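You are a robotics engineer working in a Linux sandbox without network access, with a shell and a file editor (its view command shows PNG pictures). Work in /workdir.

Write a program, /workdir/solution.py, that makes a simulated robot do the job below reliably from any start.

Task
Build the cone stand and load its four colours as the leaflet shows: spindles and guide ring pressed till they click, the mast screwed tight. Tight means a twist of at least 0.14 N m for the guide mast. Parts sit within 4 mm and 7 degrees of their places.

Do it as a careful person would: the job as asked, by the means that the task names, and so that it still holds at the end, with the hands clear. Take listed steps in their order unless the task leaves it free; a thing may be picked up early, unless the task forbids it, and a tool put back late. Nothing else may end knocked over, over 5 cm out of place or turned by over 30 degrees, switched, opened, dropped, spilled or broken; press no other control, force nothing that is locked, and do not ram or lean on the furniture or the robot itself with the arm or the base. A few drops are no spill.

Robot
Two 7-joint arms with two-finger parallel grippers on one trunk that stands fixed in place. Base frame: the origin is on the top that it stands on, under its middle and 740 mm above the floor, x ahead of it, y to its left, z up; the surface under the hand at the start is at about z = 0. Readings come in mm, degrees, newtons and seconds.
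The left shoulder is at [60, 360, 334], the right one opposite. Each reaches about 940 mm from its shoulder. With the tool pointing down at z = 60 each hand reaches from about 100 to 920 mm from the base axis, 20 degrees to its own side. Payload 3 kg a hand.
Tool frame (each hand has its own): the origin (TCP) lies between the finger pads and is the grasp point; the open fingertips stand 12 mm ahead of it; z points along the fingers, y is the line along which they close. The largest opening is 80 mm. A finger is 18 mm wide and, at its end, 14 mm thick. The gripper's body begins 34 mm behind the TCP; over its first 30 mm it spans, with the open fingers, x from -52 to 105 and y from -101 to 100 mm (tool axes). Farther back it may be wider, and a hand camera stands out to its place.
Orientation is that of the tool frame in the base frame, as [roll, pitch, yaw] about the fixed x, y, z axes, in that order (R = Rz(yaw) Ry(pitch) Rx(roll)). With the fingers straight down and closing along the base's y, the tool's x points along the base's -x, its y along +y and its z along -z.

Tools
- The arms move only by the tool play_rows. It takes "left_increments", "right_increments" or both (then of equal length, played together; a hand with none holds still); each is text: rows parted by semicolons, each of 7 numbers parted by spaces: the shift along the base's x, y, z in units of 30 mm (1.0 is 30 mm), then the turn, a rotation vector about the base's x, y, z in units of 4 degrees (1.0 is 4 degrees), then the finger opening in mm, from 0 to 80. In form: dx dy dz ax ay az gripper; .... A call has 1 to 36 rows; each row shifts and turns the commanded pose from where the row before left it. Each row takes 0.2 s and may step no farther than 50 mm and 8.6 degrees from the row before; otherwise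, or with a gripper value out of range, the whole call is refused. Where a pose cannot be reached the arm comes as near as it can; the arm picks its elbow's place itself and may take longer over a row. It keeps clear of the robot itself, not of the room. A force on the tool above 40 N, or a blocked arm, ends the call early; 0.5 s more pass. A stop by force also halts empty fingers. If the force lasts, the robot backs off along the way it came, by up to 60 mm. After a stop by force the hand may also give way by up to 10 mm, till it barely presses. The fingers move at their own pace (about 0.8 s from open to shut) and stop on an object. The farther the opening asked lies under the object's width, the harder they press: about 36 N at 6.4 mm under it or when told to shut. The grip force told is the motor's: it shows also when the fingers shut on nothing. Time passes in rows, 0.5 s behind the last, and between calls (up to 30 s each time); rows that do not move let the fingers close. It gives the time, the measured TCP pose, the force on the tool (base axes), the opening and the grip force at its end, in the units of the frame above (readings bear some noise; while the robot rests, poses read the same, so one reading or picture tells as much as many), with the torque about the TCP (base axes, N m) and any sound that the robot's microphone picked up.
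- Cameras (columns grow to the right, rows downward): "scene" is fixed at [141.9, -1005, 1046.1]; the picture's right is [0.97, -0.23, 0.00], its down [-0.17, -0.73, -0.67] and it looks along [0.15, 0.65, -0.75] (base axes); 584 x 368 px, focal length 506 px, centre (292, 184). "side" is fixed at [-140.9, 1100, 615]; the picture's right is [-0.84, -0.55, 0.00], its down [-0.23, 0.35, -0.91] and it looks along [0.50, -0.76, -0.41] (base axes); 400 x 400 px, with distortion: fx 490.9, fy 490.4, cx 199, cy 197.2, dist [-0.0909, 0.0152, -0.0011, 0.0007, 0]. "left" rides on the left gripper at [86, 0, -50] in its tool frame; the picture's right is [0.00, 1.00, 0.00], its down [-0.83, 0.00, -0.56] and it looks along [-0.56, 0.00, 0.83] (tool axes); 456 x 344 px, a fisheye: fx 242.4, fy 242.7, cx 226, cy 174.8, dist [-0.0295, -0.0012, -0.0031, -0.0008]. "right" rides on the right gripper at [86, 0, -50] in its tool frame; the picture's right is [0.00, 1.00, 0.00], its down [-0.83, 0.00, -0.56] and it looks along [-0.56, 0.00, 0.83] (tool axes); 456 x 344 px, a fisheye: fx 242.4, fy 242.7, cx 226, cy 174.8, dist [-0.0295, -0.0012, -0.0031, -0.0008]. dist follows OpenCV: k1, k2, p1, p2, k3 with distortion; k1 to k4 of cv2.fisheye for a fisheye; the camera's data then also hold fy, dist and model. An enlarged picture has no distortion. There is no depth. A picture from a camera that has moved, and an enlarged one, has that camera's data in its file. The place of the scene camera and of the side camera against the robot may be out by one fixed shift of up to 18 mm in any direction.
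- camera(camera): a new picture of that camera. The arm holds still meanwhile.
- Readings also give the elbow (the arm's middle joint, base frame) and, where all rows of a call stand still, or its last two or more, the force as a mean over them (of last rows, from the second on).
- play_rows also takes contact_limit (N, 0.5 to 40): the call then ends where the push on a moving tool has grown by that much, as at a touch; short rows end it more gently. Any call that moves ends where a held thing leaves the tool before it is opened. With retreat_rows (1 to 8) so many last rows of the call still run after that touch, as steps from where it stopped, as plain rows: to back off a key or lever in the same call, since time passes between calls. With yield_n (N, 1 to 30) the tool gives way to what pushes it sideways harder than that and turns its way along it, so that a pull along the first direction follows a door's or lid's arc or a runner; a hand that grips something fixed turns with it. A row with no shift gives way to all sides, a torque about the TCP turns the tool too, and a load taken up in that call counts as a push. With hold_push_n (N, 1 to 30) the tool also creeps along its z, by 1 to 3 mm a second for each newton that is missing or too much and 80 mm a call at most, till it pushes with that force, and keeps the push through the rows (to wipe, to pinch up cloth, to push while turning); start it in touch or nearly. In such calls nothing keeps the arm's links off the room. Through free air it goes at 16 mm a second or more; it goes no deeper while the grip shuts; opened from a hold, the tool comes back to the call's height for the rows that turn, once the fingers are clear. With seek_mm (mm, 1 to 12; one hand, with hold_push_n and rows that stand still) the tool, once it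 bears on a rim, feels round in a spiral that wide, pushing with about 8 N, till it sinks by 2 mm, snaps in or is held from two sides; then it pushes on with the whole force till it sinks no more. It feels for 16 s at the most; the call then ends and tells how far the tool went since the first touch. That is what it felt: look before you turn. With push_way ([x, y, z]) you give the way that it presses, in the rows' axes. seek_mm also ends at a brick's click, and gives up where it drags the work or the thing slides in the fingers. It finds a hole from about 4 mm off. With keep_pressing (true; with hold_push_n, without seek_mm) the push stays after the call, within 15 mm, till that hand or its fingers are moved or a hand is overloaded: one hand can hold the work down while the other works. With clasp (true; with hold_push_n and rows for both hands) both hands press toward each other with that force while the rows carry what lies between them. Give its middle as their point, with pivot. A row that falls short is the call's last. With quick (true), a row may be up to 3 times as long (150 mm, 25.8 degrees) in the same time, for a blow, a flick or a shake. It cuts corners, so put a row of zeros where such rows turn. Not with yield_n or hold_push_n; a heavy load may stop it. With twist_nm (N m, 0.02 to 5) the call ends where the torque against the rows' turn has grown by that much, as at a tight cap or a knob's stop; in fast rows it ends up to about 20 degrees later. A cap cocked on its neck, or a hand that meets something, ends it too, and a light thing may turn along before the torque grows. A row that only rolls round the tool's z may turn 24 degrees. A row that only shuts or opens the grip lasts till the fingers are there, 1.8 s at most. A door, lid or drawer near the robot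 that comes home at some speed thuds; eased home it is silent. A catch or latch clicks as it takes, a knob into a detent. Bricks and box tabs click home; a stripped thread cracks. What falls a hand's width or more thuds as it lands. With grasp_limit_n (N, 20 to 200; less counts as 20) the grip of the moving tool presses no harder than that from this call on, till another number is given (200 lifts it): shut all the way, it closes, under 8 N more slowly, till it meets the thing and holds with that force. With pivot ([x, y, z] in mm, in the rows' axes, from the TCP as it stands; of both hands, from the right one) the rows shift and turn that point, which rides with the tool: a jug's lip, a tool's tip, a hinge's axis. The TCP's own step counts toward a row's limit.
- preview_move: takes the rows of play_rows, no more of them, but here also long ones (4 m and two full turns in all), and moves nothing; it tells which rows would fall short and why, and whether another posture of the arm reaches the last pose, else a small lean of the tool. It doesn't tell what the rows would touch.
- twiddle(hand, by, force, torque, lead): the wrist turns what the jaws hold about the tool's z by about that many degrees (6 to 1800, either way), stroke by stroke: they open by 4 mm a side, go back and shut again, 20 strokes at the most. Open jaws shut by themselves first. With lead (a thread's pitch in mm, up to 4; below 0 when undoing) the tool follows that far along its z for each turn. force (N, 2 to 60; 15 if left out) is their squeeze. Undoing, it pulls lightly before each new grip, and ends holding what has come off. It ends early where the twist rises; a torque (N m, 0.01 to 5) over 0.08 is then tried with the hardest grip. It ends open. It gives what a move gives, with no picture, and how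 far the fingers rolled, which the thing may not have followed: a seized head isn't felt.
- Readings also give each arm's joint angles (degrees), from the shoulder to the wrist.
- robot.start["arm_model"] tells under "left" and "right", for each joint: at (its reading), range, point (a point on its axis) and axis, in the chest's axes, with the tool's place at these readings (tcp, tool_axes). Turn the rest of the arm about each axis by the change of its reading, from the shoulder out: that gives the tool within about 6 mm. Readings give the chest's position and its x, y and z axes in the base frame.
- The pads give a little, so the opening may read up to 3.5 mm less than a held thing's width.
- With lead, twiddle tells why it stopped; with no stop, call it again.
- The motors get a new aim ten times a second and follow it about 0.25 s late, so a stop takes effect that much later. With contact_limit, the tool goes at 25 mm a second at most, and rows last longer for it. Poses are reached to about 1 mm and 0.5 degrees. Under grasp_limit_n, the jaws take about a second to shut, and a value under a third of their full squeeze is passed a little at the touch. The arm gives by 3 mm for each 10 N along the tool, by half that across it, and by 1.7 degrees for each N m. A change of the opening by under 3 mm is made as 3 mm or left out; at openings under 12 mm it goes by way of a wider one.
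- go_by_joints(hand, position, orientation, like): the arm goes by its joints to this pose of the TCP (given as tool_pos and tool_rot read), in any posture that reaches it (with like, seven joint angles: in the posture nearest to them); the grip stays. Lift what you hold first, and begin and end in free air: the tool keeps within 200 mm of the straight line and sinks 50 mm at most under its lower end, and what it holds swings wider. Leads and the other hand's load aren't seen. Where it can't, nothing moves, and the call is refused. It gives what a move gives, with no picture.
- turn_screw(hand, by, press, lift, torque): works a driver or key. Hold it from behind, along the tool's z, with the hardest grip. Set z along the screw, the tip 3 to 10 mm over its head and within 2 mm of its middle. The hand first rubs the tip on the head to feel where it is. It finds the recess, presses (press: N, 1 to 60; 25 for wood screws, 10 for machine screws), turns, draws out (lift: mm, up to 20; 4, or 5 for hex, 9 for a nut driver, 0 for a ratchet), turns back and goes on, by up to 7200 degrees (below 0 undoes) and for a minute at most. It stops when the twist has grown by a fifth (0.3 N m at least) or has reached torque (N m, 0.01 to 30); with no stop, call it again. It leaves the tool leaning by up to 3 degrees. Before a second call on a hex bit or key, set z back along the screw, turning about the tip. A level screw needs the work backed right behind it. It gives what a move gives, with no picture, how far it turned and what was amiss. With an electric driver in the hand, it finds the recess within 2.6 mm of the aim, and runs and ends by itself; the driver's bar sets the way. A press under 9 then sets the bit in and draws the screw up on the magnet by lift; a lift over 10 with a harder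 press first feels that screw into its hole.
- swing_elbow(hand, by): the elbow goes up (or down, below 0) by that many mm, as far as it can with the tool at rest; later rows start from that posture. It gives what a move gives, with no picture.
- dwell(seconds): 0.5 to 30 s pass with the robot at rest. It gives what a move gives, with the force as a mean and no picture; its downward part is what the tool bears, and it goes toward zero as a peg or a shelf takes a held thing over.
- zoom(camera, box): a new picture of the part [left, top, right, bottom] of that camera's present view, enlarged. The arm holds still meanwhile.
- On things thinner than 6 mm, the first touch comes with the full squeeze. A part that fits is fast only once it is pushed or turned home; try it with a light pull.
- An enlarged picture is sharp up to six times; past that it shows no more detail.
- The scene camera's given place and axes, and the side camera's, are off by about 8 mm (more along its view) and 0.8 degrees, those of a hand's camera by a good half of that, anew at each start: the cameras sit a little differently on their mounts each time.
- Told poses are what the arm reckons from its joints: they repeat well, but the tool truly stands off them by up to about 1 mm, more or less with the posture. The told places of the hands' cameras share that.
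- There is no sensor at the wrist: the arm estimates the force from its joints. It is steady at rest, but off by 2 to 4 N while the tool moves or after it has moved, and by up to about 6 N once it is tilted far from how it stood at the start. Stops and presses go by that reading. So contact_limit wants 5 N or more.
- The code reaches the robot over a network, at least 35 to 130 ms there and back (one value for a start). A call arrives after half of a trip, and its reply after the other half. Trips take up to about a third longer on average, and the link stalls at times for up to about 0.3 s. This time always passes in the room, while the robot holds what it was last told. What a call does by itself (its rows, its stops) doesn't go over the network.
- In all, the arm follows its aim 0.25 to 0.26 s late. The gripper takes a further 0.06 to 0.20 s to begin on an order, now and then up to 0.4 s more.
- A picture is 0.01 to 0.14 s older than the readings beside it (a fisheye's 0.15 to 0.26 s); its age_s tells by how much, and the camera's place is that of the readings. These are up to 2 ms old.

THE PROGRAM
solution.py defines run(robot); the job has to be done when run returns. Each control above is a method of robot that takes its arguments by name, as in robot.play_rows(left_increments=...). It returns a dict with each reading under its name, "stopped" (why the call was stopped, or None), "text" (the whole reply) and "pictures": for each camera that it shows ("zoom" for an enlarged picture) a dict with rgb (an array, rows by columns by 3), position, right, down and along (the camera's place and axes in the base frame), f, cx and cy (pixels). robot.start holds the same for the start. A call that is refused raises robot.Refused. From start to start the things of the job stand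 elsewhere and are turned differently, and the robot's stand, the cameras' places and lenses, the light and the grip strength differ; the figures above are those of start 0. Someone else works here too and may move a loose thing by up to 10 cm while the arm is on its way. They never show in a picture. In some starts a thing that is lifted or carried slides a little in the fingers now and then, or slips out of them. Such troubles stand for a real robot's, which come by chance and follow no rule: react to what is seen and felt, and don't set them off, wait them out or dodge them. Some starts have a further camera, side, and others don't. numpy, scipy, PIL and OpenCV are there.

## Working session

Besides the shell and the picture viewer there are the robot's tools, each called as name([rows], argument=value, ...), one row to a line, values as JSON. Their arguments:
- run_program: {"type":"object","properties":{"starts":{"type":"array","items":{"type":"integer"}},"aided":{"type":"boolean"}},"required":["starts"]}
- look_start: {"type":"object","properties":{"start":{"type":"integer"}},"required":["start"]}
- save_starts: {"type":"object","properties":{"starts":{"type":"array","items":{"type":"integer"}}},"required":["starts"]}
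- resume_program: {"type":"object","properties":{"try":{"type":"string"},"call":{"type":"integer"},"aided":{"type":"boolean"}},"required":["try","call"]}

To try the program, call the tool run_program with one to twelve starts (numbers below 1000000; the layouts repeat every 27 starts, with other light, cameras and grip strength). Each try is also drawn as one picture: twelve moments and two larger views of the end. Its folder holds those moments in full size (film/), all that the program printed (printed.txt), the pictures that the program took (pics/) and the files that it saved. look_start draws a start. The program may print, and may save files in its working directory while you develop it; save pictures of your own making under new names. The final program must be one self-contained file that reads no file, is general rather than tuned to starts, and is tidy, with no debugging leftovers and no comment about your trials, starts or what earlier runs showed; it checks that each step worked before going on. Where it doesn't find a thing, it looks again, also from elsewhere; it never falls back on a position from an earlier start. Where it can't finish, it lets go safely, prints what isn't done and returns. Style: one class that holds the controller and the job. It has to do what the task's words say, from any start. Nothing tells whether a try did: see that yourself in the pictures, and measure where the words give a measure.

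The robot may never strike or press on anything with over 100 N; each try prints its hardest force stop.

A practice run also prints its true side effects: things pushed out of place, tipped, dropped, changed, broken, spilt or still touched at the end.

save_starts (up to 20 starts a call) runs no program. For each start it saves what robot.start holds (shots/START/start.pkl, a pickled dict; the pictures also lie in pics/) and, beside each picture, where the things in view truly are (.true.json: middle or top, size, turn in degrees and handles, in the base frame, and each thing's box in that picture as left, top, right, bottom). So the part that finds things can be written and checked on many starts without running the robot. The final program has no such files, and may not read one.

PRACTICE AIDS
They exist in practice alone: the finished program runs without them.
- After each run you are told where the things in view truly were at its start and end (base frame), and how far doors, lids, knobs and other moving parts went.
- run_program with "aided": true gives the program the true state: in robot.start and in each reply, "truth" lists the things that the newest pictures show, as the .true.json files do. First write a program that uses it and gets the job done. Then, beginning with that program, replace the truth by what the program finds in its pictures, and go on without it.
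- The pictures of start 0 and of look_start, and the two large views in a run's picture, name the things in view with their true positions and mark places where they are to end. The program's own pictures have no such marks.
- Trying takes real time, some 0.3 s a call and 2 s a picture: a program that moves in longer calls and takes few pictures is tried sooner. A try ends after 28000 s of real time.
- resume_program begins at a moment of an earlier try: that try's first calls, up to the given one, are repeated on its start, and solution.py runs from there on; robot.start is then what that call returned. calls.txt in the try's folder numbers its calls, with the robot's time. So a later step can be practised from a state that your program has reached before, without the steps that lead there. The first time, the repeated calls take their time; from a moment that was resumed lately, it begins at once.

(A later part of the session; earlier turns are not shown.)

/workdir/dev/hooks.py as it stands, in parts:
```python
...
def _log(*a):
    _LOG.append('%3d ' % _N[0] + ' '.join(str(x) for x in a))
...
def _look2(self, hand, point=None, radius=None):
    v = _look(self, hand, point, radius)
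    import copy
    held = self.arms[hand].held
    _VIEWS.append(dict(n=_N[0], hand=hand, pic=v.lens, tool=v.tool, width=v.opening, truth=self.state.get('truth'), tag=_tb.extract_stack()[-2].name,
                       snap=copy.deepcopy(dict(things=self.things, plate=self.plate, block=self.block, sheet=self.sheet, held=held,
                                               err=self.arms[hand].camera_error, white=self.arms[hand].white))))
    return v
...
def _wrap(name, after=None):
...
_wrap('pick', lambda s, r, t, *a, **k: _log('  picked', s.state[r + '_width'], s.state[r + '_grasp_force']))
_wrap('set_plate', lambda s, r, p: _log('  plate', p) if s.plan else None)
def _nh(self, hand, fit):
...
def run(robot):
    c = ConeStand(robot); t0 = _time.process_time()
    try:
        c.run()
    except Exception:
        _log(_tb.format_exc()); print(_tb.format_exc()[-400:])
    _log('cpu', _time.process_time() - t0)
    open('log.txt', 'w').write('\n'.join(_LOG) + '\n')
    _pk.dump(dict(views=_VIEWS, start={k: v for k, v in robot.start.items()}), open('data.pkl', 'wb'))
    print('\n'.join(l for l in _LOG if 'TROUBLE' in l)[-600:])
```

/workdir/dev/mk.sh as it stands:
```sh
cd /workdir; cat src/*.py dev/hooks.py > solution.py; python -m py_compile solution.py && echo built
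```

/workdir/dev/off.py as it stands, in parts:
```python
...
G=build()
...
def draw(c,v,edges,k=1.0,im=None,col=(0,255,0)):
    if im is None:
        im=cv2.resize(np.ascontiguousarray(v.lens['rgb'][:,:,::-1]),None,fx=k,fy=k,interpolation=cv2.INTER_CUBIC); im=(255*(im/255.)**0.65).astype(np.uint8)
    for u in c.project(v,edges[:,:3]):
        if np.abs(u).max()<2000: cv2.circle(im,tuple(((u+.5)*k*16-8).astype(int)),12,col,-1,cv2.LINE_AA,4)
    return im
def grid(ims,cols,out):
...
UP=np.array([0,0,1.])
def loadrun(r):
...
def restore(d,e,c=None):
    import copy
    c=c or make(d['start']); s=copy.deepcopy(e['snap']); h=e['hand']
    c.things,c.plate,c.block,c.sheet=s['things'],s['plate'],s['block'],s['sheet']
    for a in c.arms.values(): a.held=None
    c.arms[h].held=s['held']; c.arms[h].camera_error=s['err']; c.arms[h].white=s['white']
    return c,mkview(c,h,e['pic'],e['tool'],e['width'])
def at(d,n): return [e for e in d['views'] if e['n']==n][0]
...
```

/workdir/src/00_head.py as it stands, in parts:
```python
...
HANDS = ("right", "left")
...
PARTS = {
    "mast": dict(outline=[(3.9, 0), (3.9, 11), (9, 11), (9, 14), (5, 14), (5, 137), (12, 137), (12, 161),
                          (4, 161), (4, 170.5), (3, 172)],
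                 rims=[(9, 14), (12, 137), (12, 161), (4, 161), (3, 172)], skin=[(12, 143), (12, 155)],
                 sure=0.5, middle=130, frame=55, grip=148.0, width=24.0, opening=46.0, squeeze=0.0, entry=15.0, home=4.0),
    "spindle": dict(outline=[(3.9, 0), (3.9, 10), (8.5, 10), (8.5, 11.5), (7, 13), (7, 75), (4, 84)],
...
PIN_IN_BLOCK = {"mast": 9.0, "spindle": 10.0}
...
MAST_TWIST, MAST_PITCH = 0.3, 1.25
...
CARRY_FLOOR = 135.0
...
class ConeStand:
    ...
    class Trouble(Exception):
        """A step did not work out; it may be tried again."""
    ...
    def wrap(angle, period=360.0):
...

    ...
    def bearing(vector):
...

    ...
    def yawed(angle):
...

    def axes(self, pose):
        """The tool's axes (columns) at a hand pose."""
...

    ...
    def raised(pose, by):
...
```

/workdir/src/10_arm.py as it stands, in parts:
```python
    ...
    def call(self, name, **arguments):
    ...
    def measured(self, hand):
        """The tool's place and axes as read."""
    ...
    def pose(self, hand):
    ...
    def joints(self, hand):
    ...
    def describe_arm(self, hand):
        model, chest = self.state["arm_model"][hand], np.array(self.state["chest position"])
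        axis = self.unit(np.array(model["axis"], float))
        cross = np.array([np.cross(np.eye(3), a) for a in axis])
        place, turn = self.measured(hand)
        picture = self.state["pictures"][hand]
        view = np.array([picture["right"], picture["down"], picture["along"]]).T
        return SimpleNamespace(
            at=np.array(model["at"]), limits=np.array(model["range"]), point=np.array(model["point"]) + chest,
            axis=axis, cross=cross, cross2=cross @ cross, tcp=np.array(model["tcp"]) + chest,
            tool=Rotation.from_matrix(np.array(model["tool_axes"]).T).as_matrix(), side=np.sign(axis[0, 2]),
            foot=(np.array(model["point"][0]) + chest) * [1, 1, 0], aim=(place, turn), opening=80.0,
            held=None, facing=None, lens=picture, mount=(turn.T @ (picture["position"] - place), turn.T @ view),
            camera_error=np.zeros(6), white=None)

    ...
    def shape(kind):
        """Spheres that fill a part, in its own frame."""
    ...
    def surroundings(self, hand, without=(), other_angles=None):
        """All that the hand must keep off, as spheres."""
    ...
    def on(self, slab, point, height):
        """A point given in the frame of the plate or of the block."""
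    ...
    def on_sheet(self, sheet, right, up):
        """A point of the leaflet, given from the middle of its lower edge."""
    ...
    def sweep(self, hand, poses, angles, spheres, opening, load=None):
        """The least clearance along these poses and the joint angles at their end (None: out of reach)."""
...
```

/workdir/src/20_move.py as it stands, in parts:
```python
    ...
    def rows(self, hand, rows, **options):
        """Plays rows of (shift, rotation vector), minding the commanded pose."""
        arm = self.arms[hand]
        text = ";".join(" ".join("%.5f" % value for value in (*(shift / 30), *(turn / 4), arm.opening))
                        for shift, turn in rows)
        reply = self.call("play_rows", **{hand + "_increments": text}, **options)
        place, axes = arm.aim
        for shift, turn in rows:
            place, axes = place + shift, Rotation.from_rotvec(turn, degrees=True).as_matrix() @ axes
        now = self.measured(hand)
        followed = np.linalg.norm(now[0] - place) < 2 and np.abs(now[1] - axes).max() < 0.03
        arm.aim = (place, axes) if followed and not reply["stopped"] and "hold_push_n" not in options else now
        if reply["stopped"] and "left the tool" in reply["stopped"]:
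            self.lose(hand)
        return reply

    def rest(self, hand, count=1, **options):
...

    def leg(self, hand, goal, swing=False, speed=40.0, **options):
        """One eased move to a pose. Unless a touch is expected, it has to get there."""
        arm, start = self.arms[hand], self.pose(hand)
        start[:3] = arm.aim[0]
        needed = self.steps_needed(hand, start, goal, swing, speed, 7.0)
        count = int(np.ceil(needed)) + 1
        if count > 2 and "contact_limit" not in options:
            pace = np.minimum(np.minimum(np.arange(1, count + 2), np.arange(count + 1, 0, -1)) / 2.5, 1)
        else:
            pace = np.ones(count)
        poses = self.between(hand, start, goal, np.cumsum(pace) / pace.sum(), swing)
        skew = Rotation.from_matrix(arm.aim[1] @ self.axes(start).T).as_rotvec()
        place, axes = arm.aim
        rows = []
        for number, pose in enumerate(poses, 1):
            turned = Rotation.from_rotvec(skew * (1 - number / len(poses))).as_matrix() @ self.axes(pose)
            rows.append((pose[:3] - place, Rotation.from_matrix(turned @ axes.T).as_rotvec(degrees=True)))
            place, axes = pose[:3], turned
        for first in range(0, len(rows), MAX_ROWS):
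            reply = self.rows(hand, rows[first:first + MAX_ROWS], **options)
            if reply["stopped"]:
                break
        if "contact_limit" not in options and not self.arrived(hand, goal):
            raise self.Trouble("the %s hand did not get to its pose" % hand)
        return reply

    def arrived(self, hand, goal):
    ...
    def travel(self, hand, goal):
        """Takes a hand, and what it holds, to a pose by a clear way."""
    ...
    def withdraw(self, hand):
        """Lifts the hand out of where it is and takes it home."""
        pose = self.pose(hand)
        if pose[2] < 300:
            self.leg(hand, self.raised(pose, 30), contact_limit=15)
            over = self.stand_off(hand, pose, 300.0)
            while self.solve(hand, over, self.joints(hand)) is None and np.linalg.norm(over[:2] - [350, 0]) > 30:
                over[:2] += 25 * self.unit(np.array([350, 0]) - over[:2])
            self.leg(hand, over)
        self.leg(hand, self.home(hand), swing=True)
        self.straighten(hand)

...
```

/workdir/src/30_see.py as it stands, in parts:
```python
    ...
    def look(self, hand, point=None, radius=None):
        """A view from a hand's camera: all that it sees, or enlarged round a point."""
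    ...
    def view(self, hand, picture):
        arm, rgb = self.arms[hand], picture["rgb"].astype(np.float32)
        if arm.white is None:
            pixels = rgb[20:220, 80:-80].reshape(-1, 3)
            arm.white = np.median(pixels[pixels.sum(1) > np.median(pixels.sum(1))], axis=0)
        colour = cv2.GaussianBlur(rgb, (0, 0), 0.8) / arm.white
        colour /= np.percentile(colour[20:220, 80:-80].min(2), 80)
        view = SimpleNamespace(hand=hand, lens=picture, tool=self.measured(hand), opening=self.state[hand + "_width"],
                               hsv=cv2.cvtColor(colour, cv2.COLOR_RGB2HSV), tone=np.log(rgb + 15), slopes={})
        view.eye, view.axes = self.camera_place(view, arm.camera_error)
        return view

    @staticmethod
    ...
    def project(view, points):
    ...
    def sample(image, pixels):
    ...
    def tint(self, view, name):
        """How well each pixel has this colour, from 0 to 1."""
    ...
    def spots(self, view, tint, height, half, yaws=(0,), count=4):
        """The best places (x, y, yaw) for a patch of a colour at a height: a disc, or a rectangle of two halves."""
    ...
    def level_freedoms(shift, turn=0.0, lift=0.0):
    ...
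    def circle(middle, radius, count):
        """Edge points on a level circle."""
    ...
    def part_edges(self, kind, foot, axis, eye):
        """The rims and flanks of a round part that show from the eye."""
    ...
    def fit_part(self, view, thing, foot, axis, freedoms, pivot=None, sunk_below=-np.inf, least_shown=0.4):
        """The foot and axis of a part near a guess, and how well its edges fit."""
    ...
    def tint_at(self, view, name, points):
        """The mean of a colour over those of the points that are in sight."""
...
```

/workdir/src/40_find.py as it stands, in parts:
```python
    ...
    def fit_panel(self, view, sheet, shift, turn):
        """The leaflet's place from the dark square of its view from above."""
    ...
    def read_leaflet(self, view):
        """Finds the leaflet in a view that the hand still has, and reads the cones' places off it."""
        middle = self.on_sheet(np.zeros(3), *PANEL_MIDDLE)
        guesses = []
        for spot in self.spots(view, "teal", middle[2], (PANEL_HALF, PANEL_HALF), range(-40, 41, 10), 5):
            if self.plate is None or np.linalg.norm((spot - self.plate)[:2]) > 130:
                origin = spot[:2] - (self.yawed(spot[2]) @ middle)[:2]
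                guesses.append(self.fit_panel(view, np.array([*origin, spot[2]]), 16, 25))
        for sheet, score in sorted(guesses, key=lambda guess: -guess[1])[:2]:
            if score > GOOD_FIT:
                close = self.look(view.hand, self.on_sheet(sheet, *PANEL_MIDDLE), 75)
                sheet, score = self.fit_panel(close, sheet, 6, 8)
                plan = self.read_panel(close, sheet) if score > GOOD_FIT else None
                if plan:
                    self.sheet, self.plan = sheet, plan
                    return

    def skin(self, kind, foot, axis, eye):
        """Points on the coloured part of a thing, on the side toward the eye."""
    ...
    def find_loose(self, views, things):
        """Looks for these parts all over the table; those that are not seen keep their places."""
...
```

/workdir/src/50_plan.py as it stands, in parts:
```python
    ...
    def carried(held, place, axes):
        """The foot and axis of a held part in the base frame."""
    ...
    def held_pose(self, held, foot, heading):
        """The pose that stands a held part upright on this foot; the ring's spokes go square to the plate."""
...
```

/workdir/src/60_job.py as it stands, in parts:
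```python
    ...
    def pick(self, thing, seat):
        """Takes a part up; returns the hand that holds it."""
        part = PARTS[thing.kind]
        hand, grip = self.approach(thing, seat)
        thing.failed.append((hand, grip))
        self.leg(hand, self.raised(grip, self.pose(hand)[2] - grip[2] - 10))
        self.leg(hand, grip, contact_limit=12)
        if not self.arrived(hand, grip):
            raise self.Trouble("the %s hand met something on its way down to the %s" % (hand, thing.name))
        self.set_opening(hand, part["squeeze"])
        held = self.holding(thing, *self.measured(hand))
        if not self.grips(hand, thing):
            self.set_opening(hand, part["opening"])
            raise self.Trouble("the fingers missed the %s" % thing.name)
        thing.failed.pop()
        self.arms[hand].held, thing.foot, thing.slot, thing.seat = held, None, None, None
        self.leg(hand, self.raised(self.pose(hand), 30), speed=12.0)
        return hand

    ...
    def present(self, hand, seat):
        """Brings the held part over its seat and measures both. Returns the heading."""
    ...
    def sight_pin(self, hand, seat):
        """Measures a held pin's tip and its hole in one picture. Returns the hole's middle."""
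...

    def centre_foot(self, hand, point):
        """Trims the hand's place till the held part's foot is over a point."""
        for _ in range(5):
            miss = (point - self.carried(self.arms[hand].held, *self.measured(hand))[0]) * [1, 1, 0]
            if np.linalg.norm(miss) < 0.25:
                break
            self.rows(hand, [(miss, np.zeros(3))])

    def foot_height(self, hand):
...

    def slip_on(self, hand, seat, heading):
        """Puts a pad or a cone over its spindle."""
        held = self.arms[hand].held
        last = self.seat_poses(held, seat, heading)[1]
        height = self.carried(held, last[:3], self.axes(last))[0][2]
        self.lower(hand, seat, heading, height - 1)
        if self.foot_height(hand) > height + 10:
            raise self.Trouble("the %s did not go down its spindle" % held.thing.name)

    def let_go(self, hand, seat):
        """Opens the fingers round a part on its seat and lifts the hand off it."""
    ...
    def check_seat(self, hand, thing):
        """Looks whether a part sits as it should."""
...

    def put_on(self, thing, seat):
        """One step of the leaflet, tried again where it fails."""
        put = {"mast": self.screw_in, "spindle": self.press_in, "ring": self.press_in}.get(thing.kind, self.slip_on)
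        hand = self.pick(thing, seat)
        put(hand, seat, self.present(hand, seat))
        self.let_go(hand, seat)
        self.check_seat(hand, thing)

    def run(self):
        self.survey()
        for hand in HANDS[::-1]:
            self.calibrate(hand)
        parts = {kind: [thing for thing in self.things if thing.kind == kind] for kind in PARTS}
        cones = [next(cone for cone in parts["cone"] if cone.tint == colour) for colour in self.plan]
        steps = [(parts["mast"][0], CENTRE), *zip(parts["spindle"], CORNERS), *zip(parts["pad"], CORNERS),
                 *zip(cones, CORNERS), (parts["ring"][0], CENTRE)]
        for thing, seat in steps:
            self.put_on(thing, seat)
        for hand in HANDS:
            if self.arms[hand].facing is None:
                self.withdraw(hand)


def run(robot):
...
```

View /workdir/dev/a.png

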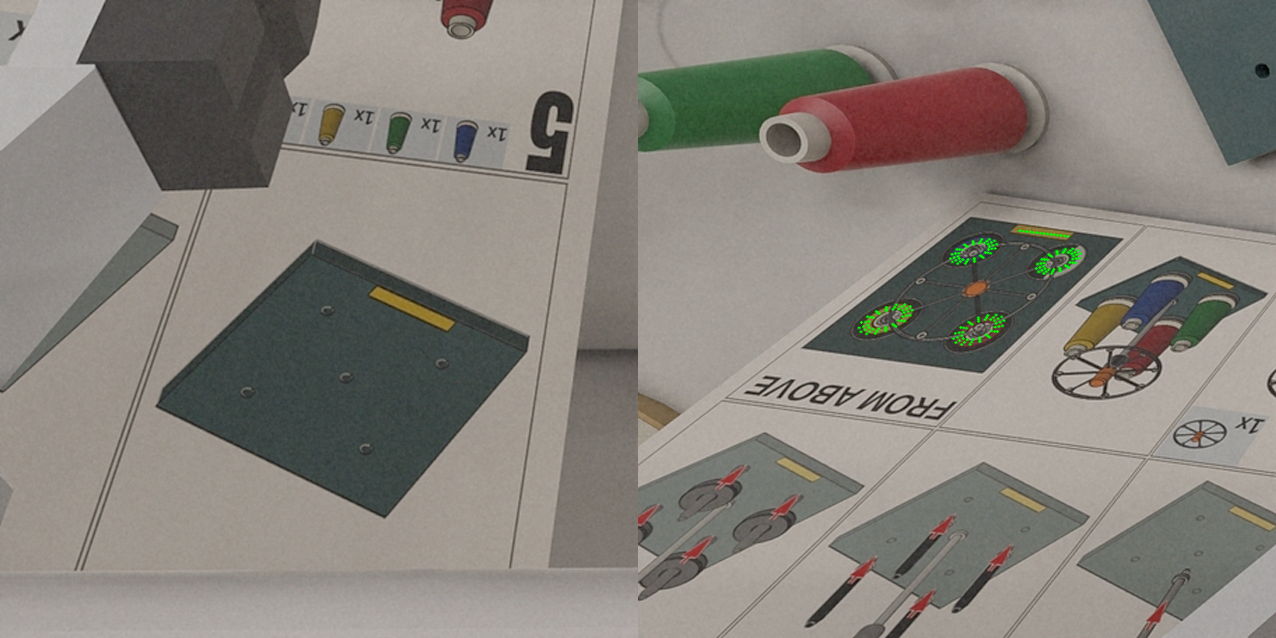

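run_program(starts=[1], aided=true)

```text
start 1: the program ran to its end; ended at 399 s after 195 calls; force stops 0; side effects: none; picture: runs/017_start1/film.png
truly, at the start (base frame, mm): cone stand base middle [326.0, 19.0, 8.0], turned -71.0 degrees; felt pad middle [298.0, 281.0, 5.0], turned -91.0 degrees; red embroidery cone middle [412.0, -185.0, 50.0], turned -106.0 degrees; felt pad middle [278.0, 355.0, 5.0], turned -92.0 degrees; yellow embroidery cone middle [190.0, -255.0, 50.0], turned -71.0 degrees; felt pad middle [414.0, 297.0, 5.0], turned -56.0 degrees; green embroidery cone middle [401.0, -272.0, 50.0], turned -78.0 degrees; felt pad middle [381.0, 422.0, 5.0], turned -76.0 degrees; blue embroidery cone middle [284.0, -209.0, 50.0], turned -93.0 degrees; cone spindle middle [222.0, 191.0, 52.0], turned -91.0 degrees; cone spindle middle [272.0, 191.0, 52.0], turned -91.0 degrees; cone spindle middle [322.0, 190.0, 52.0], turned -91.0 degrees; cone spindle middle [372.0, 189.0, 52.0], turned -91.0 degrees; guide mast middle [422.0, 188.0, 95.0], turned -91.0 degrees; guide ring middle [273.0, -391.0, 13.0], turned -92.0 degrees; cone stand leaflet middle [592.0, -13.0, 133.0], turned -99.0 degrees
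truly, at the end (base frame, mm): cone stand base middle [326.0, 19.0, 8.0], turned -71.0 degrees; felt pad middle [298.0, 281.0, 5.0], turned -91.0 degrees; red embroidery cone middle [412.0, -185.0, 50.0], turned -106.0 degrees; felt pad middle [278.0, 355.0, 5.0], turned -92.0 degrees; yellow embroidery cone middle [190.0, -255.0, 50.0], turned -71.0 degrees; felt pad middle [414.0, 297.0, 5.0], turned -56.0 degrees; green embroidery cone middle [401.0, -272.0, 50.0], turned -78.0 degrees; felt pad middle [381.0, 422.0, 5.0], turned -76.0 degrees; blue embroidery cone middle [284.0, -209.0, 50.0], turned -93.0 degrees; cone spindle middle [222.0, 191.0, 52.0], turned -91.0 degrees; cone spindle middle [272.0, 191.0, 52.0], turned -91.0 degrees; cone spindle middle [322.0, 190.0, 52.0], turned -91.0 degrees; cone spindle middle [372.0, 189.0, 52.0], turned -91.0 degrees; guide mast middle [326.0, 19.0, 90.0], turned -98.0 degrees; guide ring middle [273.0, -391.0, 13.0], turned -92.0 degrees; spindle block middle [322.0, 190.0, 10.0], turned -91.0 degrees

                 ~~~~~~~~~~~~~^^^^^^^^^^^^^
  File "solution.py", line 1165, in approach
    self.look_closely(hand, thing)
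    ~~~~~~~~~~~~~~~~~^^^^^^^^^^^^^
  File "solution.py", line 1385, in g
    r = f(self, *a, **k)
  File "solution.py", line 1147, in look_closely
    raise self.Trouble("the %s is not where it was" % thing.name)
<run_path>.ConeStand.Trouble: the spindle is not where it was

195 TROUBLE look_closely the spindle is not where it was
```

```bash
cd /workdir; cat $(ls -d runs/* | tail -1)/log.txt | grep -v "force on the tool changed" | cut -c1-290
```

```text
 14 survey [325.2  24.4  19.2] [319.9 192.7  -0.5] [493.9  10.6  -7.6] ['red', 'yellow', 'green', 'blue'] []
 43   plate [326.   18.2  18.6]
 43 cal left [ 0.3 -4.7 -4.3 -0.3  0.1  0.5] [326.   18.2  18.6]
 74   plate [325.9  18.5  18.6]
 74 cal right [ 0.5 -1.5  0.5 -0.4  0.1 -0.1] [325.9  18.5  18.6]
 74 GRIP guide mast [419.9 191.8   9. ] right [239.5   0. ]
 80   close [422.4 187.9   9. ] true-est [-0.4  0.1  0. ] tilt 0
 84   picked 23.4 28.0
 89   plate [325.7  17.8  18.5]
 90   hold fit [ 0.4  0.  -0.1] tilt 0.2 0.65 true-est [ 0.3  0.  -0.3] tilt 0 w 23.4 28.3
 91    pin [0.09, 0.54, 0.0] 0.75 [0.37, -0.21, 0.0] 0.75
 98    peck [0, 0] [1.01, -0.65, 1.6] [0.51, 0.05, -3.9] [0.3, 0.7, 0.5]
105    peck [0.6, 0.0] [0.31, 0.15, 1.9] [0.51, 0.25, -4.2] [-0.6, 0.1, 1.2]
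108    peck [1.2, 0.0] [1.21, 0.05, 2.5] [1.21, 0.15, -4.1] [0.3, 0.3, 1.2]
115    peck [1.8, 0.0] [1.81, 0.15, 2.1] [1.51, 0.25, -3.8] [-0.2, 0.3, 0.7]
118    peck [-0.6, 0.0] [-0.39, -0.05, 1.7] [0.26, -0.03, -4.1] [-0.5, 1.3, 0.4]
125    peck [-1.2, 0.0] [-1.49, 0.55, 1.7] [-0.49, 0.91, -4.1] [0.0, 0.7, 0.2]
128    peck [-1.8, 0.0] [-1.68, 0.09, 2.4] [-1.23, 0.51, -3.5] [0.6, 1.5, 0.2]
133    peck [0.0, 0.6] [-0.18, 0.59, 1.6] [-0.28, 0.49, -4.2] [1.1, 1.1, -0.1]
140    peck [0.0, 1.2] [-0.48, 1.49, 2.1] [-0.39, 0.91, -4.2] [0.4, 1.1, 0.3]
147    peck [0.0, 1.8] [0.32, 1.99, 1.9] [0.44, 1.61, -0.6] [-0.2, 0.3, 1.5]
154    peck [0.0, -0.6] [-0.48, -0.31, 2.4] [-0.48, -0.51, -3.8] [0.2, 0.5, 0.9]
161    peck [0.0, -1.2] [0.42, -1.31, 1.7] [0.82, -1.21, -0.2] [-0.2, 1.2, 1.2]
168    peck [0.0, -1.8] [0.62, -1.71, 2.4] [0.62, -1.41, 0.0] [0.9, 0.8, 1.4]
175    peck [0, 0] [-0.78, 0.59, 2.4] [-0.58, 0.29, -4.2] [1.0, 1.0, 0.7]
182   ! play_rows right t=266 [325.7  18.6 160.6] F [1.1, 0.4, 1.8] T [-0.01, 0.22, 0.01] w 23.4 28.1 the right tool went since the first touch: [-0.3, -0.2, 0.0] | stopped in row 5 (right hand): it sank and bears again, or is held from two sides; the commanded pose is now the measured one
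183   ! twiddle right t=328 [326.1  19.3 157.4] F [0.5, -0.3, -0.3] T [-0.03, 0.14, -0.04] w 37.6 0.1 fingers rolled: 990.0
184   ! twiddle right t=384 [326.4  19.1 154.5] F [0.7, 0.5, 0.8] T [-0.06, 0.3, 0.05] w 37.6 0.1 fingers rolled: 492.0 | stopped: the twist at the wrist rose to the torque asked for
188   seat fit [0.3 0.5 0.1] 0.78 true-est [0.3 1.2 0. ] tilt 0
188 GRIP spindle [372.6 186.2  10. ] right [223.9  12. ]
195 TROUBLE look_closely the spindle is not where it was
195 Traceback (most recent call last):
  File "solution.py", line 1407, in run
    c.run()
    ~~~~~^^
  File "solution.py", line 1337, in run
    self.put_on(thing, seat)
    ~~~~~~~~~~~^^^^^^^^^^^^^
  File "solution.py", line 1323, in put_on
    hand = self.pick(thing, seat)
  File "solution.py", line 1385, in g
    r = f(self, *a, **k)
  File "solution.py", line 1176, in pick
    hand, grip = self.approach(thing, seat)
                 ~~~~~~~~~~~~~^^^^^^^^^^^^^
  File "solution.py", line 1165, in approach
    self.look_closely(hand, thing)
    ~~~~~~~~~~~~~~~~~^^^^^^^^^^^^^
  File "solution.py", line 1385, in g
    r = f(self, *a, **k)
  File "solution.py", line 1147, in look_closely
    raise self.Trouble("the %s is not where it was" % thing.name)
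<run_path>.ConeStand.Trouble: the spindle is not where it was

195 cpu 21.995334639
```

```bash
cd /workdir/dev; cat > t7.py <<'E'
from off import *
d=loadrun('017_start1'); ims=[]
e=d['views'][-1]; c,v=restore(d,e); th=c.things[1]
f,a,s=c.fit_part(v,th,th.foot,UP,c.level_freedoms(12),sunk_below=20); print(f,s,c.tint_at(v,'black',c.skin('spindle',f,a,v.eye)))
print(c.sample(v.hsv,c.project(v,c.skin('spindle',f,a,v.eye))[None])[0].mean(0))
ims.append(draw(c,v,c.part_edges('spindle',f,a,v.eye),1.2))
c,v=restore(d,at(d,91)); ims.append(draw(c,v,c.part_edges('mast',*c.carried(c.arms['right'].held,*v.tool),v.eye),1.2))
c,v=restore(d,at(d,6)); PM=G['PANEL_MIDDLE']
middle = c.on_sheet(np.zeros(3), *PM)
for spot in c.spots(v, "teal", middle[2], (45.5,45.5), range(-40, 41, 10), 8):
    origin = spot[:2] - (c.yawed(spot[2]) @ middle)[:2]; print(spot,c.fit_panel(v, np.array([*origin, spot[2]]), 16, 25))
ims.append(cv2.cvtColor(cv2.resize((c.tint(v,'teal')*255).astype(np.uint8),None,fx=1.5,fy=1.5),cv2.COLOR_GRAY2BGR))
grid(ims,3,'a.png')
E
python t7.py
```

```text
[372.57 189.    10.  ] 0.740204477956684 0.04118674248456955
[107.92   0.13   0.62]
[372. -38.  20.] (array([314.11,  89.46,  15.21]), 0.4357208948236348)
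[348.  34.  20.] (array([279.11, 153.91,  20.05]), 0.2924942936087633)
[308. -62.  10.] (array([258.36,  73.2 ,  10.08]), 0.3469072536133342)
[282.  12.  20.] (array([230.8 , 144.51,   5.78]), 0.3279815578144504)
[754. 300.  10.] (array([761.09, 464.03, -13.84]), 0.429651353163887)
[ 510. -152.    0.] (array([502.12,  -0.06, -10.37]), 0.9343331040526197)
[ 554. -680.    0.] (array([ 452.71, -559.16,   23.38]), 0.38237493345425977)
[ 210. -678.  -40.] (array([ 221.62, -540.49,  -16.74]), 0.38915865910923003)
```

View /workdir/dev/a.png

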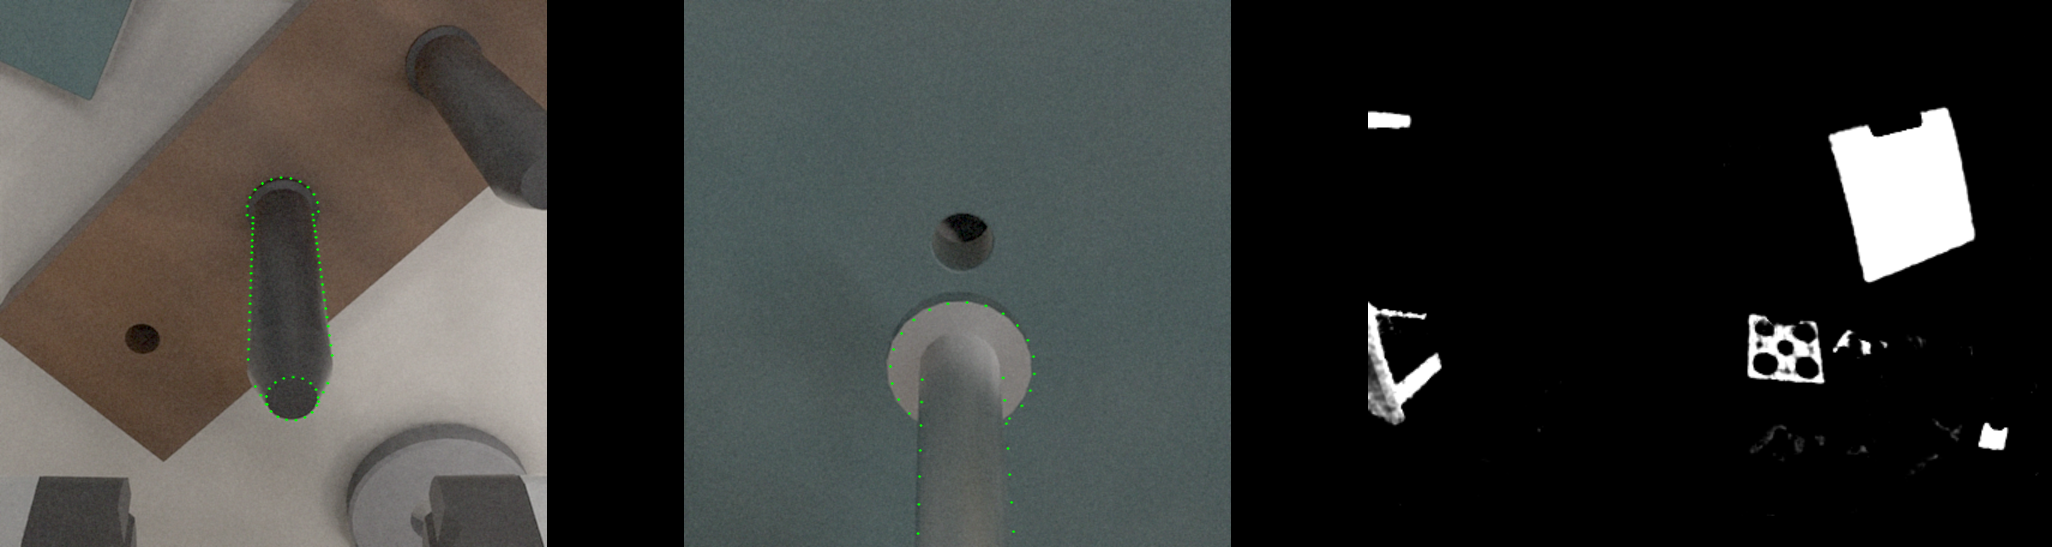

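```bash
cd /workdir/dev; cat > t7.py <<'E'
from off import *
d=loadrun('017_start1')
V=d['views']
for a,b in zip(V,V[1:]):
    if a['pic'].get('model') and not b['pic'].get('model') and a['hand']==b['hand'] and b['n']-a['n']<=2:
        c,v=restore(d,a); c,w=restore(d,b,c)
        g=np.stack(np.meshgrid(np.arange(40,420,20.),np.arange(40,420,20.)),-1)
        P=w.eye+np.concatenate([(g-[w.lens['cx'],w.lens['cy']])/w.lens['f'],np.ones((*g.shape[:2],1))],-1)@w.axes.T*200
        A=c.sample(v.lens['rgb'].astype(np.float32),c.project(v,P)); B=c.sample(w.lens['rgb'].astype(np.float32),g)
        print(a['n'],b['tag'],np.median(A,(0,1)),np.median(B,(0,1)), np.percentile(a['pic']['rgb'][20:220,80:-80].min(2),80), a['pic']['rgb'].mean().round())
print([(e['n'],int(np.percentile(e['pic']['rgb'].min(2),97))) for e in V])
E
python t7.py
```

```text
7 read_leaflet [118.96 109.41 102.11] [118. 110. 101.] 117.0 100.0
13 read_leaflet [119.52 109.5   99.46] [114. 107.  99.] 128.0 105.0
79 look_closely [117.63 111.08 104.08] [119. 112. 105.] 121.0 106.0
89 check_hold [88.8  85.27 80.49] [90. 84. 79.] 113.0 94.0
194 look_closely [66.02 49.16 38.04] [62. 46. 36.] 113.0 98.0
[(6, 162), (7, 142), (8, 134), (12, 161), (13, 149), (14, 132), (22, 116), (27, 108), (32, 108), (37, 116), (43, 124), (54, 136), (59, 119), (64, 138), (69, 144), (74, 134), (79, 154), (80, 134), (89, 157), (90, 142), (91, 67), (188, 136), (194, 155), (195, 137)]
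```

```bash
cd /workdir; python - <<'E'
s=open('src/30_see.py').read()
s=s.replace('''        colour = cv2.GaussianBlur(rgb, (0, 0), 0.8) / arm.white
        colour /= np.percentile(colour[20:220, 80:-80].min(2), 80)
        view = SimpleNamespace(hand=hand, lens=picture, tool=self.measured(hand), opening=self.state[hand + "_width"],
                               hsv=cv2.cvtColor(colour, cv2.COLOR_RGB2HSV), tone=np.log(rgb + 15), slopes={})
''','''        colour = cv2.GaussianBlur(rgb, (0, 0), 0.8) / arm.white
        if picture.get("model") == "fisheye":
            arm.exposure = np.clip(np.percentile(colour[10:250, 50:-50].min(2), 82), 0.7, 1.5)
        view = SimpleNamespace(hand=hand, lens=picture, tool=self.measured(hand), opening=self.state[hand + "_width"],
                               hsv=cv2.cvtColor(colour / np.float32(arm.exposure), cv2.COLOR_RGB2HSV),
                               tone=np.log(rgb + 15), slopes={})
''')
open('src/30_see.py','w').write(s)
s=open('src/10_arm.py').read()
s=s.replace("white=None)","white=None, exposure=1.0)")
open('src/10_arm.py','w').write(s)
s=open('src/40_find.py').read()
s=s.replace("range(-40, 41, 10), 5):","range(-40, 41, 10), 12):")
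open('src/40_find.py','w').write(s)
s=open('src/60_job.py').read()
a=s.index("    def centre_foot"); b=s.index("    def slip_on")
s=s[:a]+'''    def held_foot(self, hand):
        return self.carried(self.arms[hand].held, *self.measured(hand))[0]

    def nudge(self, hand, shift, count=1, **options):
        return self.rows(hand, [(np.asarray(shift, float) / count, np.zeros(3))] * count, **options)

    def lower(self, hand, foot, heading):
        """Lowers the held part straight down till its foot is at a point or it touches."""
        goal = self.held_pose(self.arms[hand].held, foot, heading)
        self.leg(hand, self.raised(goal, self.pose(hand)[2] - goal[2] - 4))
        self.leg(hand, goal, contact_limit=10)

    def enter_hole(self, hand, seat, heading):
        """Sets a pin's tip into its hole, dabbing round the place where it is seen if need be."""
        hole = self.sight_pin(hand, seat)
        self.lower(hand, hole + 3 * UP, heading)
        for offset in [np.zeros(3), *self.circle(np.zeros(3), 1.5, 6)[:, :3], *self.circle(np.zeros(3), 3.0, 10)[:, :3]]:
            for _ in range(2):
                miss = (hole + offset - self.held_foot(hand)) * [1, 1, 0]
                if np.linalg.norm(miss) > 0.6:
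                    self.nudge(hand, miss)
            self.nudge(hand, (hole - self.held_foot(hand) - 4.5 * UP) * UP, 7, contact_limit=6)
            if self.held_foot(hand)[2] < hole[2] - 2.5:
                return
            self.nudge(hand, 3 * UP)
        raise self.Trouble("the %s did not find its hole" % self.arms[hand].held.thing.name)

    def press_home(self, hand, **options):
        """Pushes the held part down till it clicks."""
        for force in (22, 30):
            text = self.rest(hand, 8, hold_push_n=force, push_way=[0, 0, -1], **options)["text"]
            if any(sound in text.partition("heard")[2] for sound in ("snap", "click")):
                return
        raise self.Trouble("the %s did not click" % self.arms[hand].held.thing.name)

    def press_spindle(self, hand, seat, heading):
        self.enter_hole(hand, seat, heading)
        self.press_home(hand)

    def press_ring(self, hand, seat, heading):
        self.lower(hand, self.on(self.plate, seat, PARTS["ring"]["entry"] - 4), heading)
        self.press_home(hand, seek_mm=4)

    def screw_mast(self, hand, seat, heading):
        self.enter_hole(hand, seat, heading)
        self.nudge(hand, -3 * UP, 3, contact_limit=6)
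        for _ in range(4):
            reply = self.call("twiddle", hand=hand, by=1800, force=15, lead=MAST_PITCH, torque=MAST_TWIST)
            self.arms[hand].aim = self.measured(hand)
            if "rose to the torque" in reply["text"]:
                break
        if self.held_foot(hand)[2] > PARTS["mast"]["home"] + 2:
            raise self.Trouble("the mast did not screw home")

'''+s[b:]
s=s.replace("self.lower(hand, seat, heading, height - 1)","self.lower(hand, self.on(self.plate, seat, height - 1), heading)").replace("self.foot_height(hand) > height","self.held_foot(hand)[2] > height")
s=s.replace('{"mast": self.screw_in, "spindle": self.press_in, "ring": self.press_in}','{"mast": self.screw_mast, "spindle": self.press_spindle, "ring": self.press_ring}')
open('src/60_job.py','w').write(s)
s=open('dev/hooks.py').read()
s=s.replace("white=self.arms[hand].white)","white=self.arms[hand].white, exposure=self.arms[hand].exposure)")
s=s.replace("_wrap('set_plate'","_wrap('enter_hole', lambda s, r, h, *a: _log('  entered', s.held_foot(h)))\n_wrap('press_home', lambda s, r, h, *a, **k: _log('  pressed', s.held_foot(h)))\n_wrap('slip_on', lambda s, r, h, *a, **k: _log('  slipped on', s.held_foot(h)))\n_wrap('set_plate'")
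open('dev/hooks.py','w').write(s)
s=open('dev/off.py').read()
s=s.replace("c.arms[h].white=s['white']","c.arms[h].white=s['white']; c.arms[h].exposure=s.get('exposure',1.0)")
open('dev/off.py','w').write(s)
E
sh dev/mk.sh
```

```text
built
```

run_program(starts=[1], aided=true)

```text
start 1: the program ran to its end; ended at 337 s after 121 calls; force stops 0; side effects: none; picture: runs/018_start1/film.png
truly, at the start (base frame, mm): cone stand base middle [326.0, 19.0, 8.0], turned -71.0 degrees; felt pad middle [298.0, 281.0, 5.0], turned -91.0 degrees; red embroidery cone middle [412.0, -185.0, 50.0], turned -106.0 degrees; felt pad middle [278.0, 355.0, 5.0], turned -92.0 degrees; yellow embroidery cone middle [190.0, -255.0, 50.0], turned -71.0 degrees; felt pad middle [414.0, 297.0, 5.0], turned -56.0 degrees; green embroidery cone middle [401.0, -272.0, 50.0], turned -78.0 degrees; felt pad middle [381.0, 422.0, 5.0], turned -76.0 degrees; blue embroidery cone middle [284.0, -209.0, 50.0], turned -93.0 degrees; cone spindle middle [222.0, 191.0, 52.0], turned -91.0 degrees; cone spindle middle [272.0, 191.0, 52.0], turned -91.0 degrees; cone spindle middle [322.0, 190.0, 52.0], turned -91.0 degrees; cone spindle middle [372.0, 189.0, 52.0], turned -91.0 degrees; guide mast middle [422.0, 188.0, 95.0], turned -91.0 degrees; guide ring middle [273.0, -391.0, 13.0], turned -92.0 degrees; cone stand leaflet middle [592.0, -13.0, 133.0], turned -99.0 degrees
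truly, at the end (base frame, mm): cone stand base middle [326.0, 19.0, 8.0], turned -71.0 degrees; felt pad middle [298.0, 281.0, 5.0], turned -91.0 degrees; red embroidery cone middle [412.0, -185.0, 50.0], turned -106.0 degrees; felt pad middle [278.0, 355.0, 5.0], turned -92.0 degrees; yellow embroidery cone middle [190.0, -255.0, 50.0], turned -71.0 degrees; felt pad middle [414.0, 297.0, 5.0], turned -56.0 degrees; green embroidery cone middle [401.0, -272.0, 50.0], turned -78.0 degrees; felt pad middle [381.0, 422.0, 5.0], turned -76.0 degrees; blue embroidery cone middle [284.0, -209.0, 50.0], turned -93.0 degrees; cone spindle middle [222.0, 191.0, 52.0], turned -91.0 degrees; cone spindle middle [272.0, 191.0, 52.0], turned -91.0 degrees; cone spindle middle [322.0, 190.0, 52.0], turned -91.0 degrees; cone spindle middle [357.0, 83.0, 47.0], turned -26.0 degrees; guide mast middle [326.0, 19.0, 90.0], turned -101.0 degrees; guide ring middle [273.0, -391.0, 13.0], turned -92.0 degrees; spindle block middle [322.0, 190.0, 10.0], turned -91.0 degrees
 1324, in let_go
    self.leg(hand, self.raised(pose, max(self.hover_pose(thing, pose)[2], 135) - pose[2]), speed=15.0)
    ~~~~~~~~^^^^^^^^^^^^^^^^^^^^^^^^^^^^^^^^^^^^^^^^^^^^^^^^^^^^^^^^^^^^^^^^^^^^^^^^^^^^^^^^^^^^^^^^^^
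  File "solution.py", line 409, in leg
    raise self.Trouble("the %s hand did not get to its pose" % hand)
<run_path>.ConeStand.Trouble: the right hand did not get to its pose
```

```bash
cd /workdir; cat $(ls -d runs/* | tail -1)/log.txt | grep -v "^  \|plate \[" | cut -c1-250
```

```text
 38 cal left [ 0.5 -4.4 -4.3 -0.3  0.   0.5] [325.8  18.1  18.5]
 69 cal right [ 0.3 -1.5  0.5 -0.4  0.1 -0.1] [325.8  18.5  18.5]
 69 GRIP guide mast [420.1 191.6   9. ] right [239.2   0. ]
 74   close [422.4 188.2   9. ] true-est [-0.4 -0.2  0. ] tilt 0
 78   picked 23.4 28.1
 84   hold fit [-0.4 -0.   0.3] tilt 0.3 0.61 true-est [ 0.3  0.1 -0.4] tilt 0 w 23.4 28.6
 85    pin [0.04, 0.65, 0.0] 0.77 [0.1, 0.33, 0.0] 0.73
 90   entered [325.8  19.1  10.3]
 91   ! play_rows right t=178 [326.   18.7 161.5] F [-0.6, -0.9, 2.4] T [-0.02, 0.11, 0.06] w 23.4 28.6 stopped in row 3 (right hand): the force on the tool changed by as much as was asked; the commanded pose now lies on the row's line, as far along 
 92   ! twiddle right t=239 [326.3  19.2 157.3] F [-0.9, 1.3, 0.7] T [-0.13, 0.01, 0.19] w 37.6 0.2 fingers rolled: 990.0
 93   ! twiddle right t=295 [326.   19.4 155.4] F [0.4, -0.1, 0.5] T [0.0, 0.14, -0.01] w 37.6 0.1 fingers rolled: 492.0 | stopped: the twist at the wrist rose to the torque asked for
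 97   seat fit [0.2 0.3 0.4] 0.77 true-est [0.1 1.  0. ] tilt 0
 97 GRIP spindle [372.3 186.3  10. ] right [223.9  12. ]
104   close [372.6 188.7  10. ] true-est [-0.6  0.3  0. ] tilt 0
108   picked 13.2 27.7
114   hold fit [-0.6  0.   0.5] tilt 1.3 0.71 true-est [-0.9  0.6 -0.3] tilt 0 w 13.2 27.9
115    pin [-0.77, 0.29, 0.0] 0.79 [-0.74, 0.3, 0.0] 0.83
118   entered [357.   82.3  11.4]
119   ! play_rows right t=332 [357.5  83.2  64.6] F [-4.3, -8.6, 22.4] T [0.1, 0.37, 0.03] w 13.2 27.5 heard: snap
119   pressed [357.3  83.    4.9]
121 Traceback (most recent call last):
<run_path>.ConeStand.Trouble: the right hand did not get to its pose

121 cpu 21.728335091
```

```bash
cd /workdir; python - <<'E'
s=open('src/20_move.py').read()
s=s.replace('''    def leg(self, hand, goal, swing=False, speed=40.0, **options):
        """One eased move to a pose. Unless a touch is expected, it has to get there."""
''','''    def leg(self, hand, goal, swing=False, speed=40.0):
        """A move through free air, which has to get there."""
        if not self.glide(hand, goal, swing, speed)["stopped"] and not self.arrived(hand, goal):
            if np.linalg.norm(self.pose(hand)[:3] - goal[:3]) < 15:
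                self.glide(hand, goal)
        if not self.arrived(hand, goal):
            raise self.Trouble("the %s hand did not get to its pose" % hand)

    def glide(self, hand, goal, swing=False, speed=40.0, **options):
        """One eased move toward a pose."""
''')
s=s.replace('''        if "contact_limit" not in options and not self.arrived(hand, goal):
            raise self.Trouble("the %s hand did not get to its pose" % hand)
        return reply
''','''        return reply
''')
s=s.replace("self.leg(hand, self.raised(pose, 30), contact_limit=15)","self.glide(hand, self.raised(pose, 30), contact_limit=15)")
open('src/20_move.py','w').write(s)
s=open('src/60_job.py').read()
s=s.replace("self.leg(hand, grip, contact_limit=12)","self.glide(hand, grip, contact_limit=12)").replace("self.leg(hand, goal, contact_limit=10)","self.glide(hand, goal, contact_limit=10)")
a=s.index("    def put_on"); b=s.index("    def run(self")
s=s[:a]+'''    def holder(self, thing):
        return next((hand for hand in HANDS if self.arms[hand].held and self.arms[hand].held.thing is thing), None)

    def back_off(self):
        """Lifts the working hand, with whatever it holds, clear of the work."""
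        for hand in HANDS:
            arm, pose = self.arms[hand], self.pose(hand)
            if arm.facing is None:
                height = pose[2] + max(0, CARRY_FLOOR - (pose[2] if arm.held is None else self.held_foot(hand)[2]))
                self.glide(hand, self.raised(pose, height - pose[2] + 10), contact_limit=20)

    def search(self, thing):
        """Looks for a part that is not where it was: first from over the hand's place, then over the table."""
        hand = next(hand for hand in HANDS if self.arms[hand].facing is None)
        here = self.pose(hand)[:2]
        for point in (here, (380, 0), (360, 260), (360, -260)):
            for height in (260, 330):
                for lean in (25, 10, -10):
                    pose = np.array([*point, height, self.bearing(np.array([*point, 0]) - self.arms[hand].foot) + 180, lean])
                    if self.sweep(hand, [pose], None, self.surroundings(hand), 80)[0] > 20:
                        break
                else:
                    continue
                self.arms[hand].opening = 80.0
                self.travel(hand, pose)
                view = self.look(hand)
                if thing.kind not in PIN_IN_BLOCK and self.find_loose([view], [thing]):
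                    return
                break
        raise self.Trouble("the %s was not found" % thing.name)

    def put_on(self, thing, seat):
        """One step of the leaflet, tried again where it fails."""
        put = {"mast": self.screw_mast, "spindle": self.press_spindle, "ring": self.press_ring}.get(thing.kind, self.slip_on)
        for _ in range(3):
            try:
                if self.holder(thing) is None and thing.foot is None:
                    self.search(thing)
                hand = self.holder(thing) or self.pick(thing, seat)
                put(hand, seat, self.present(hand, seat))
                self.let_go(hand, seat)
                self.check_seat(hand, thing)
                return
            except self.Trouble as trouble:
                print("Again:", trouble)
                self.back_off()
                if "not found" in str(trouble):
                    return
        raise self.Trouble("gave up")

'''+s[b:]
open('src/60_job.py','w').write(s)
s=open('dev/hooks.py').read()
s=s.replace("_wrap('set_plate'","""def _gl(s, r, h, goal, *a, **k):
    d = s.pose(h) - goal; d[3] = s.wrap(d[3])
    if np.abs(d).max() > 2 and not r['stopped']: _log('  off pose', h, d, s.state[h + '_contact_force'], s.joints(h))
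_wrap('glide', _gl)
_wrap('lose'); _wrap('present'); _wrap('search', lambda s, r, t: _log('  found', t.foot, t.axis))
_wrap('set_plate'""")
s=s.replace("    _log('cpu', _time.process_time() - t0)","    _log('cpu', _time.process_time() - t0, 'real', _time.time() - t1, 't', c.state['t'])").replace("t0 = _time.process_time()","t0 = _time.process_time(); t1 = _time.time()")
s=s.replace("print(_tb.format_exc()[-400:])","print(_tb.format_exc()[-120:])").replace("    print('\\n'.join(l for l in _LOG if 'TROUBLE' in l)[-600:])\n","")
open('dev/hooks.py','w').write(s)
E
sh dev/mk.sh
```

```text
built
```

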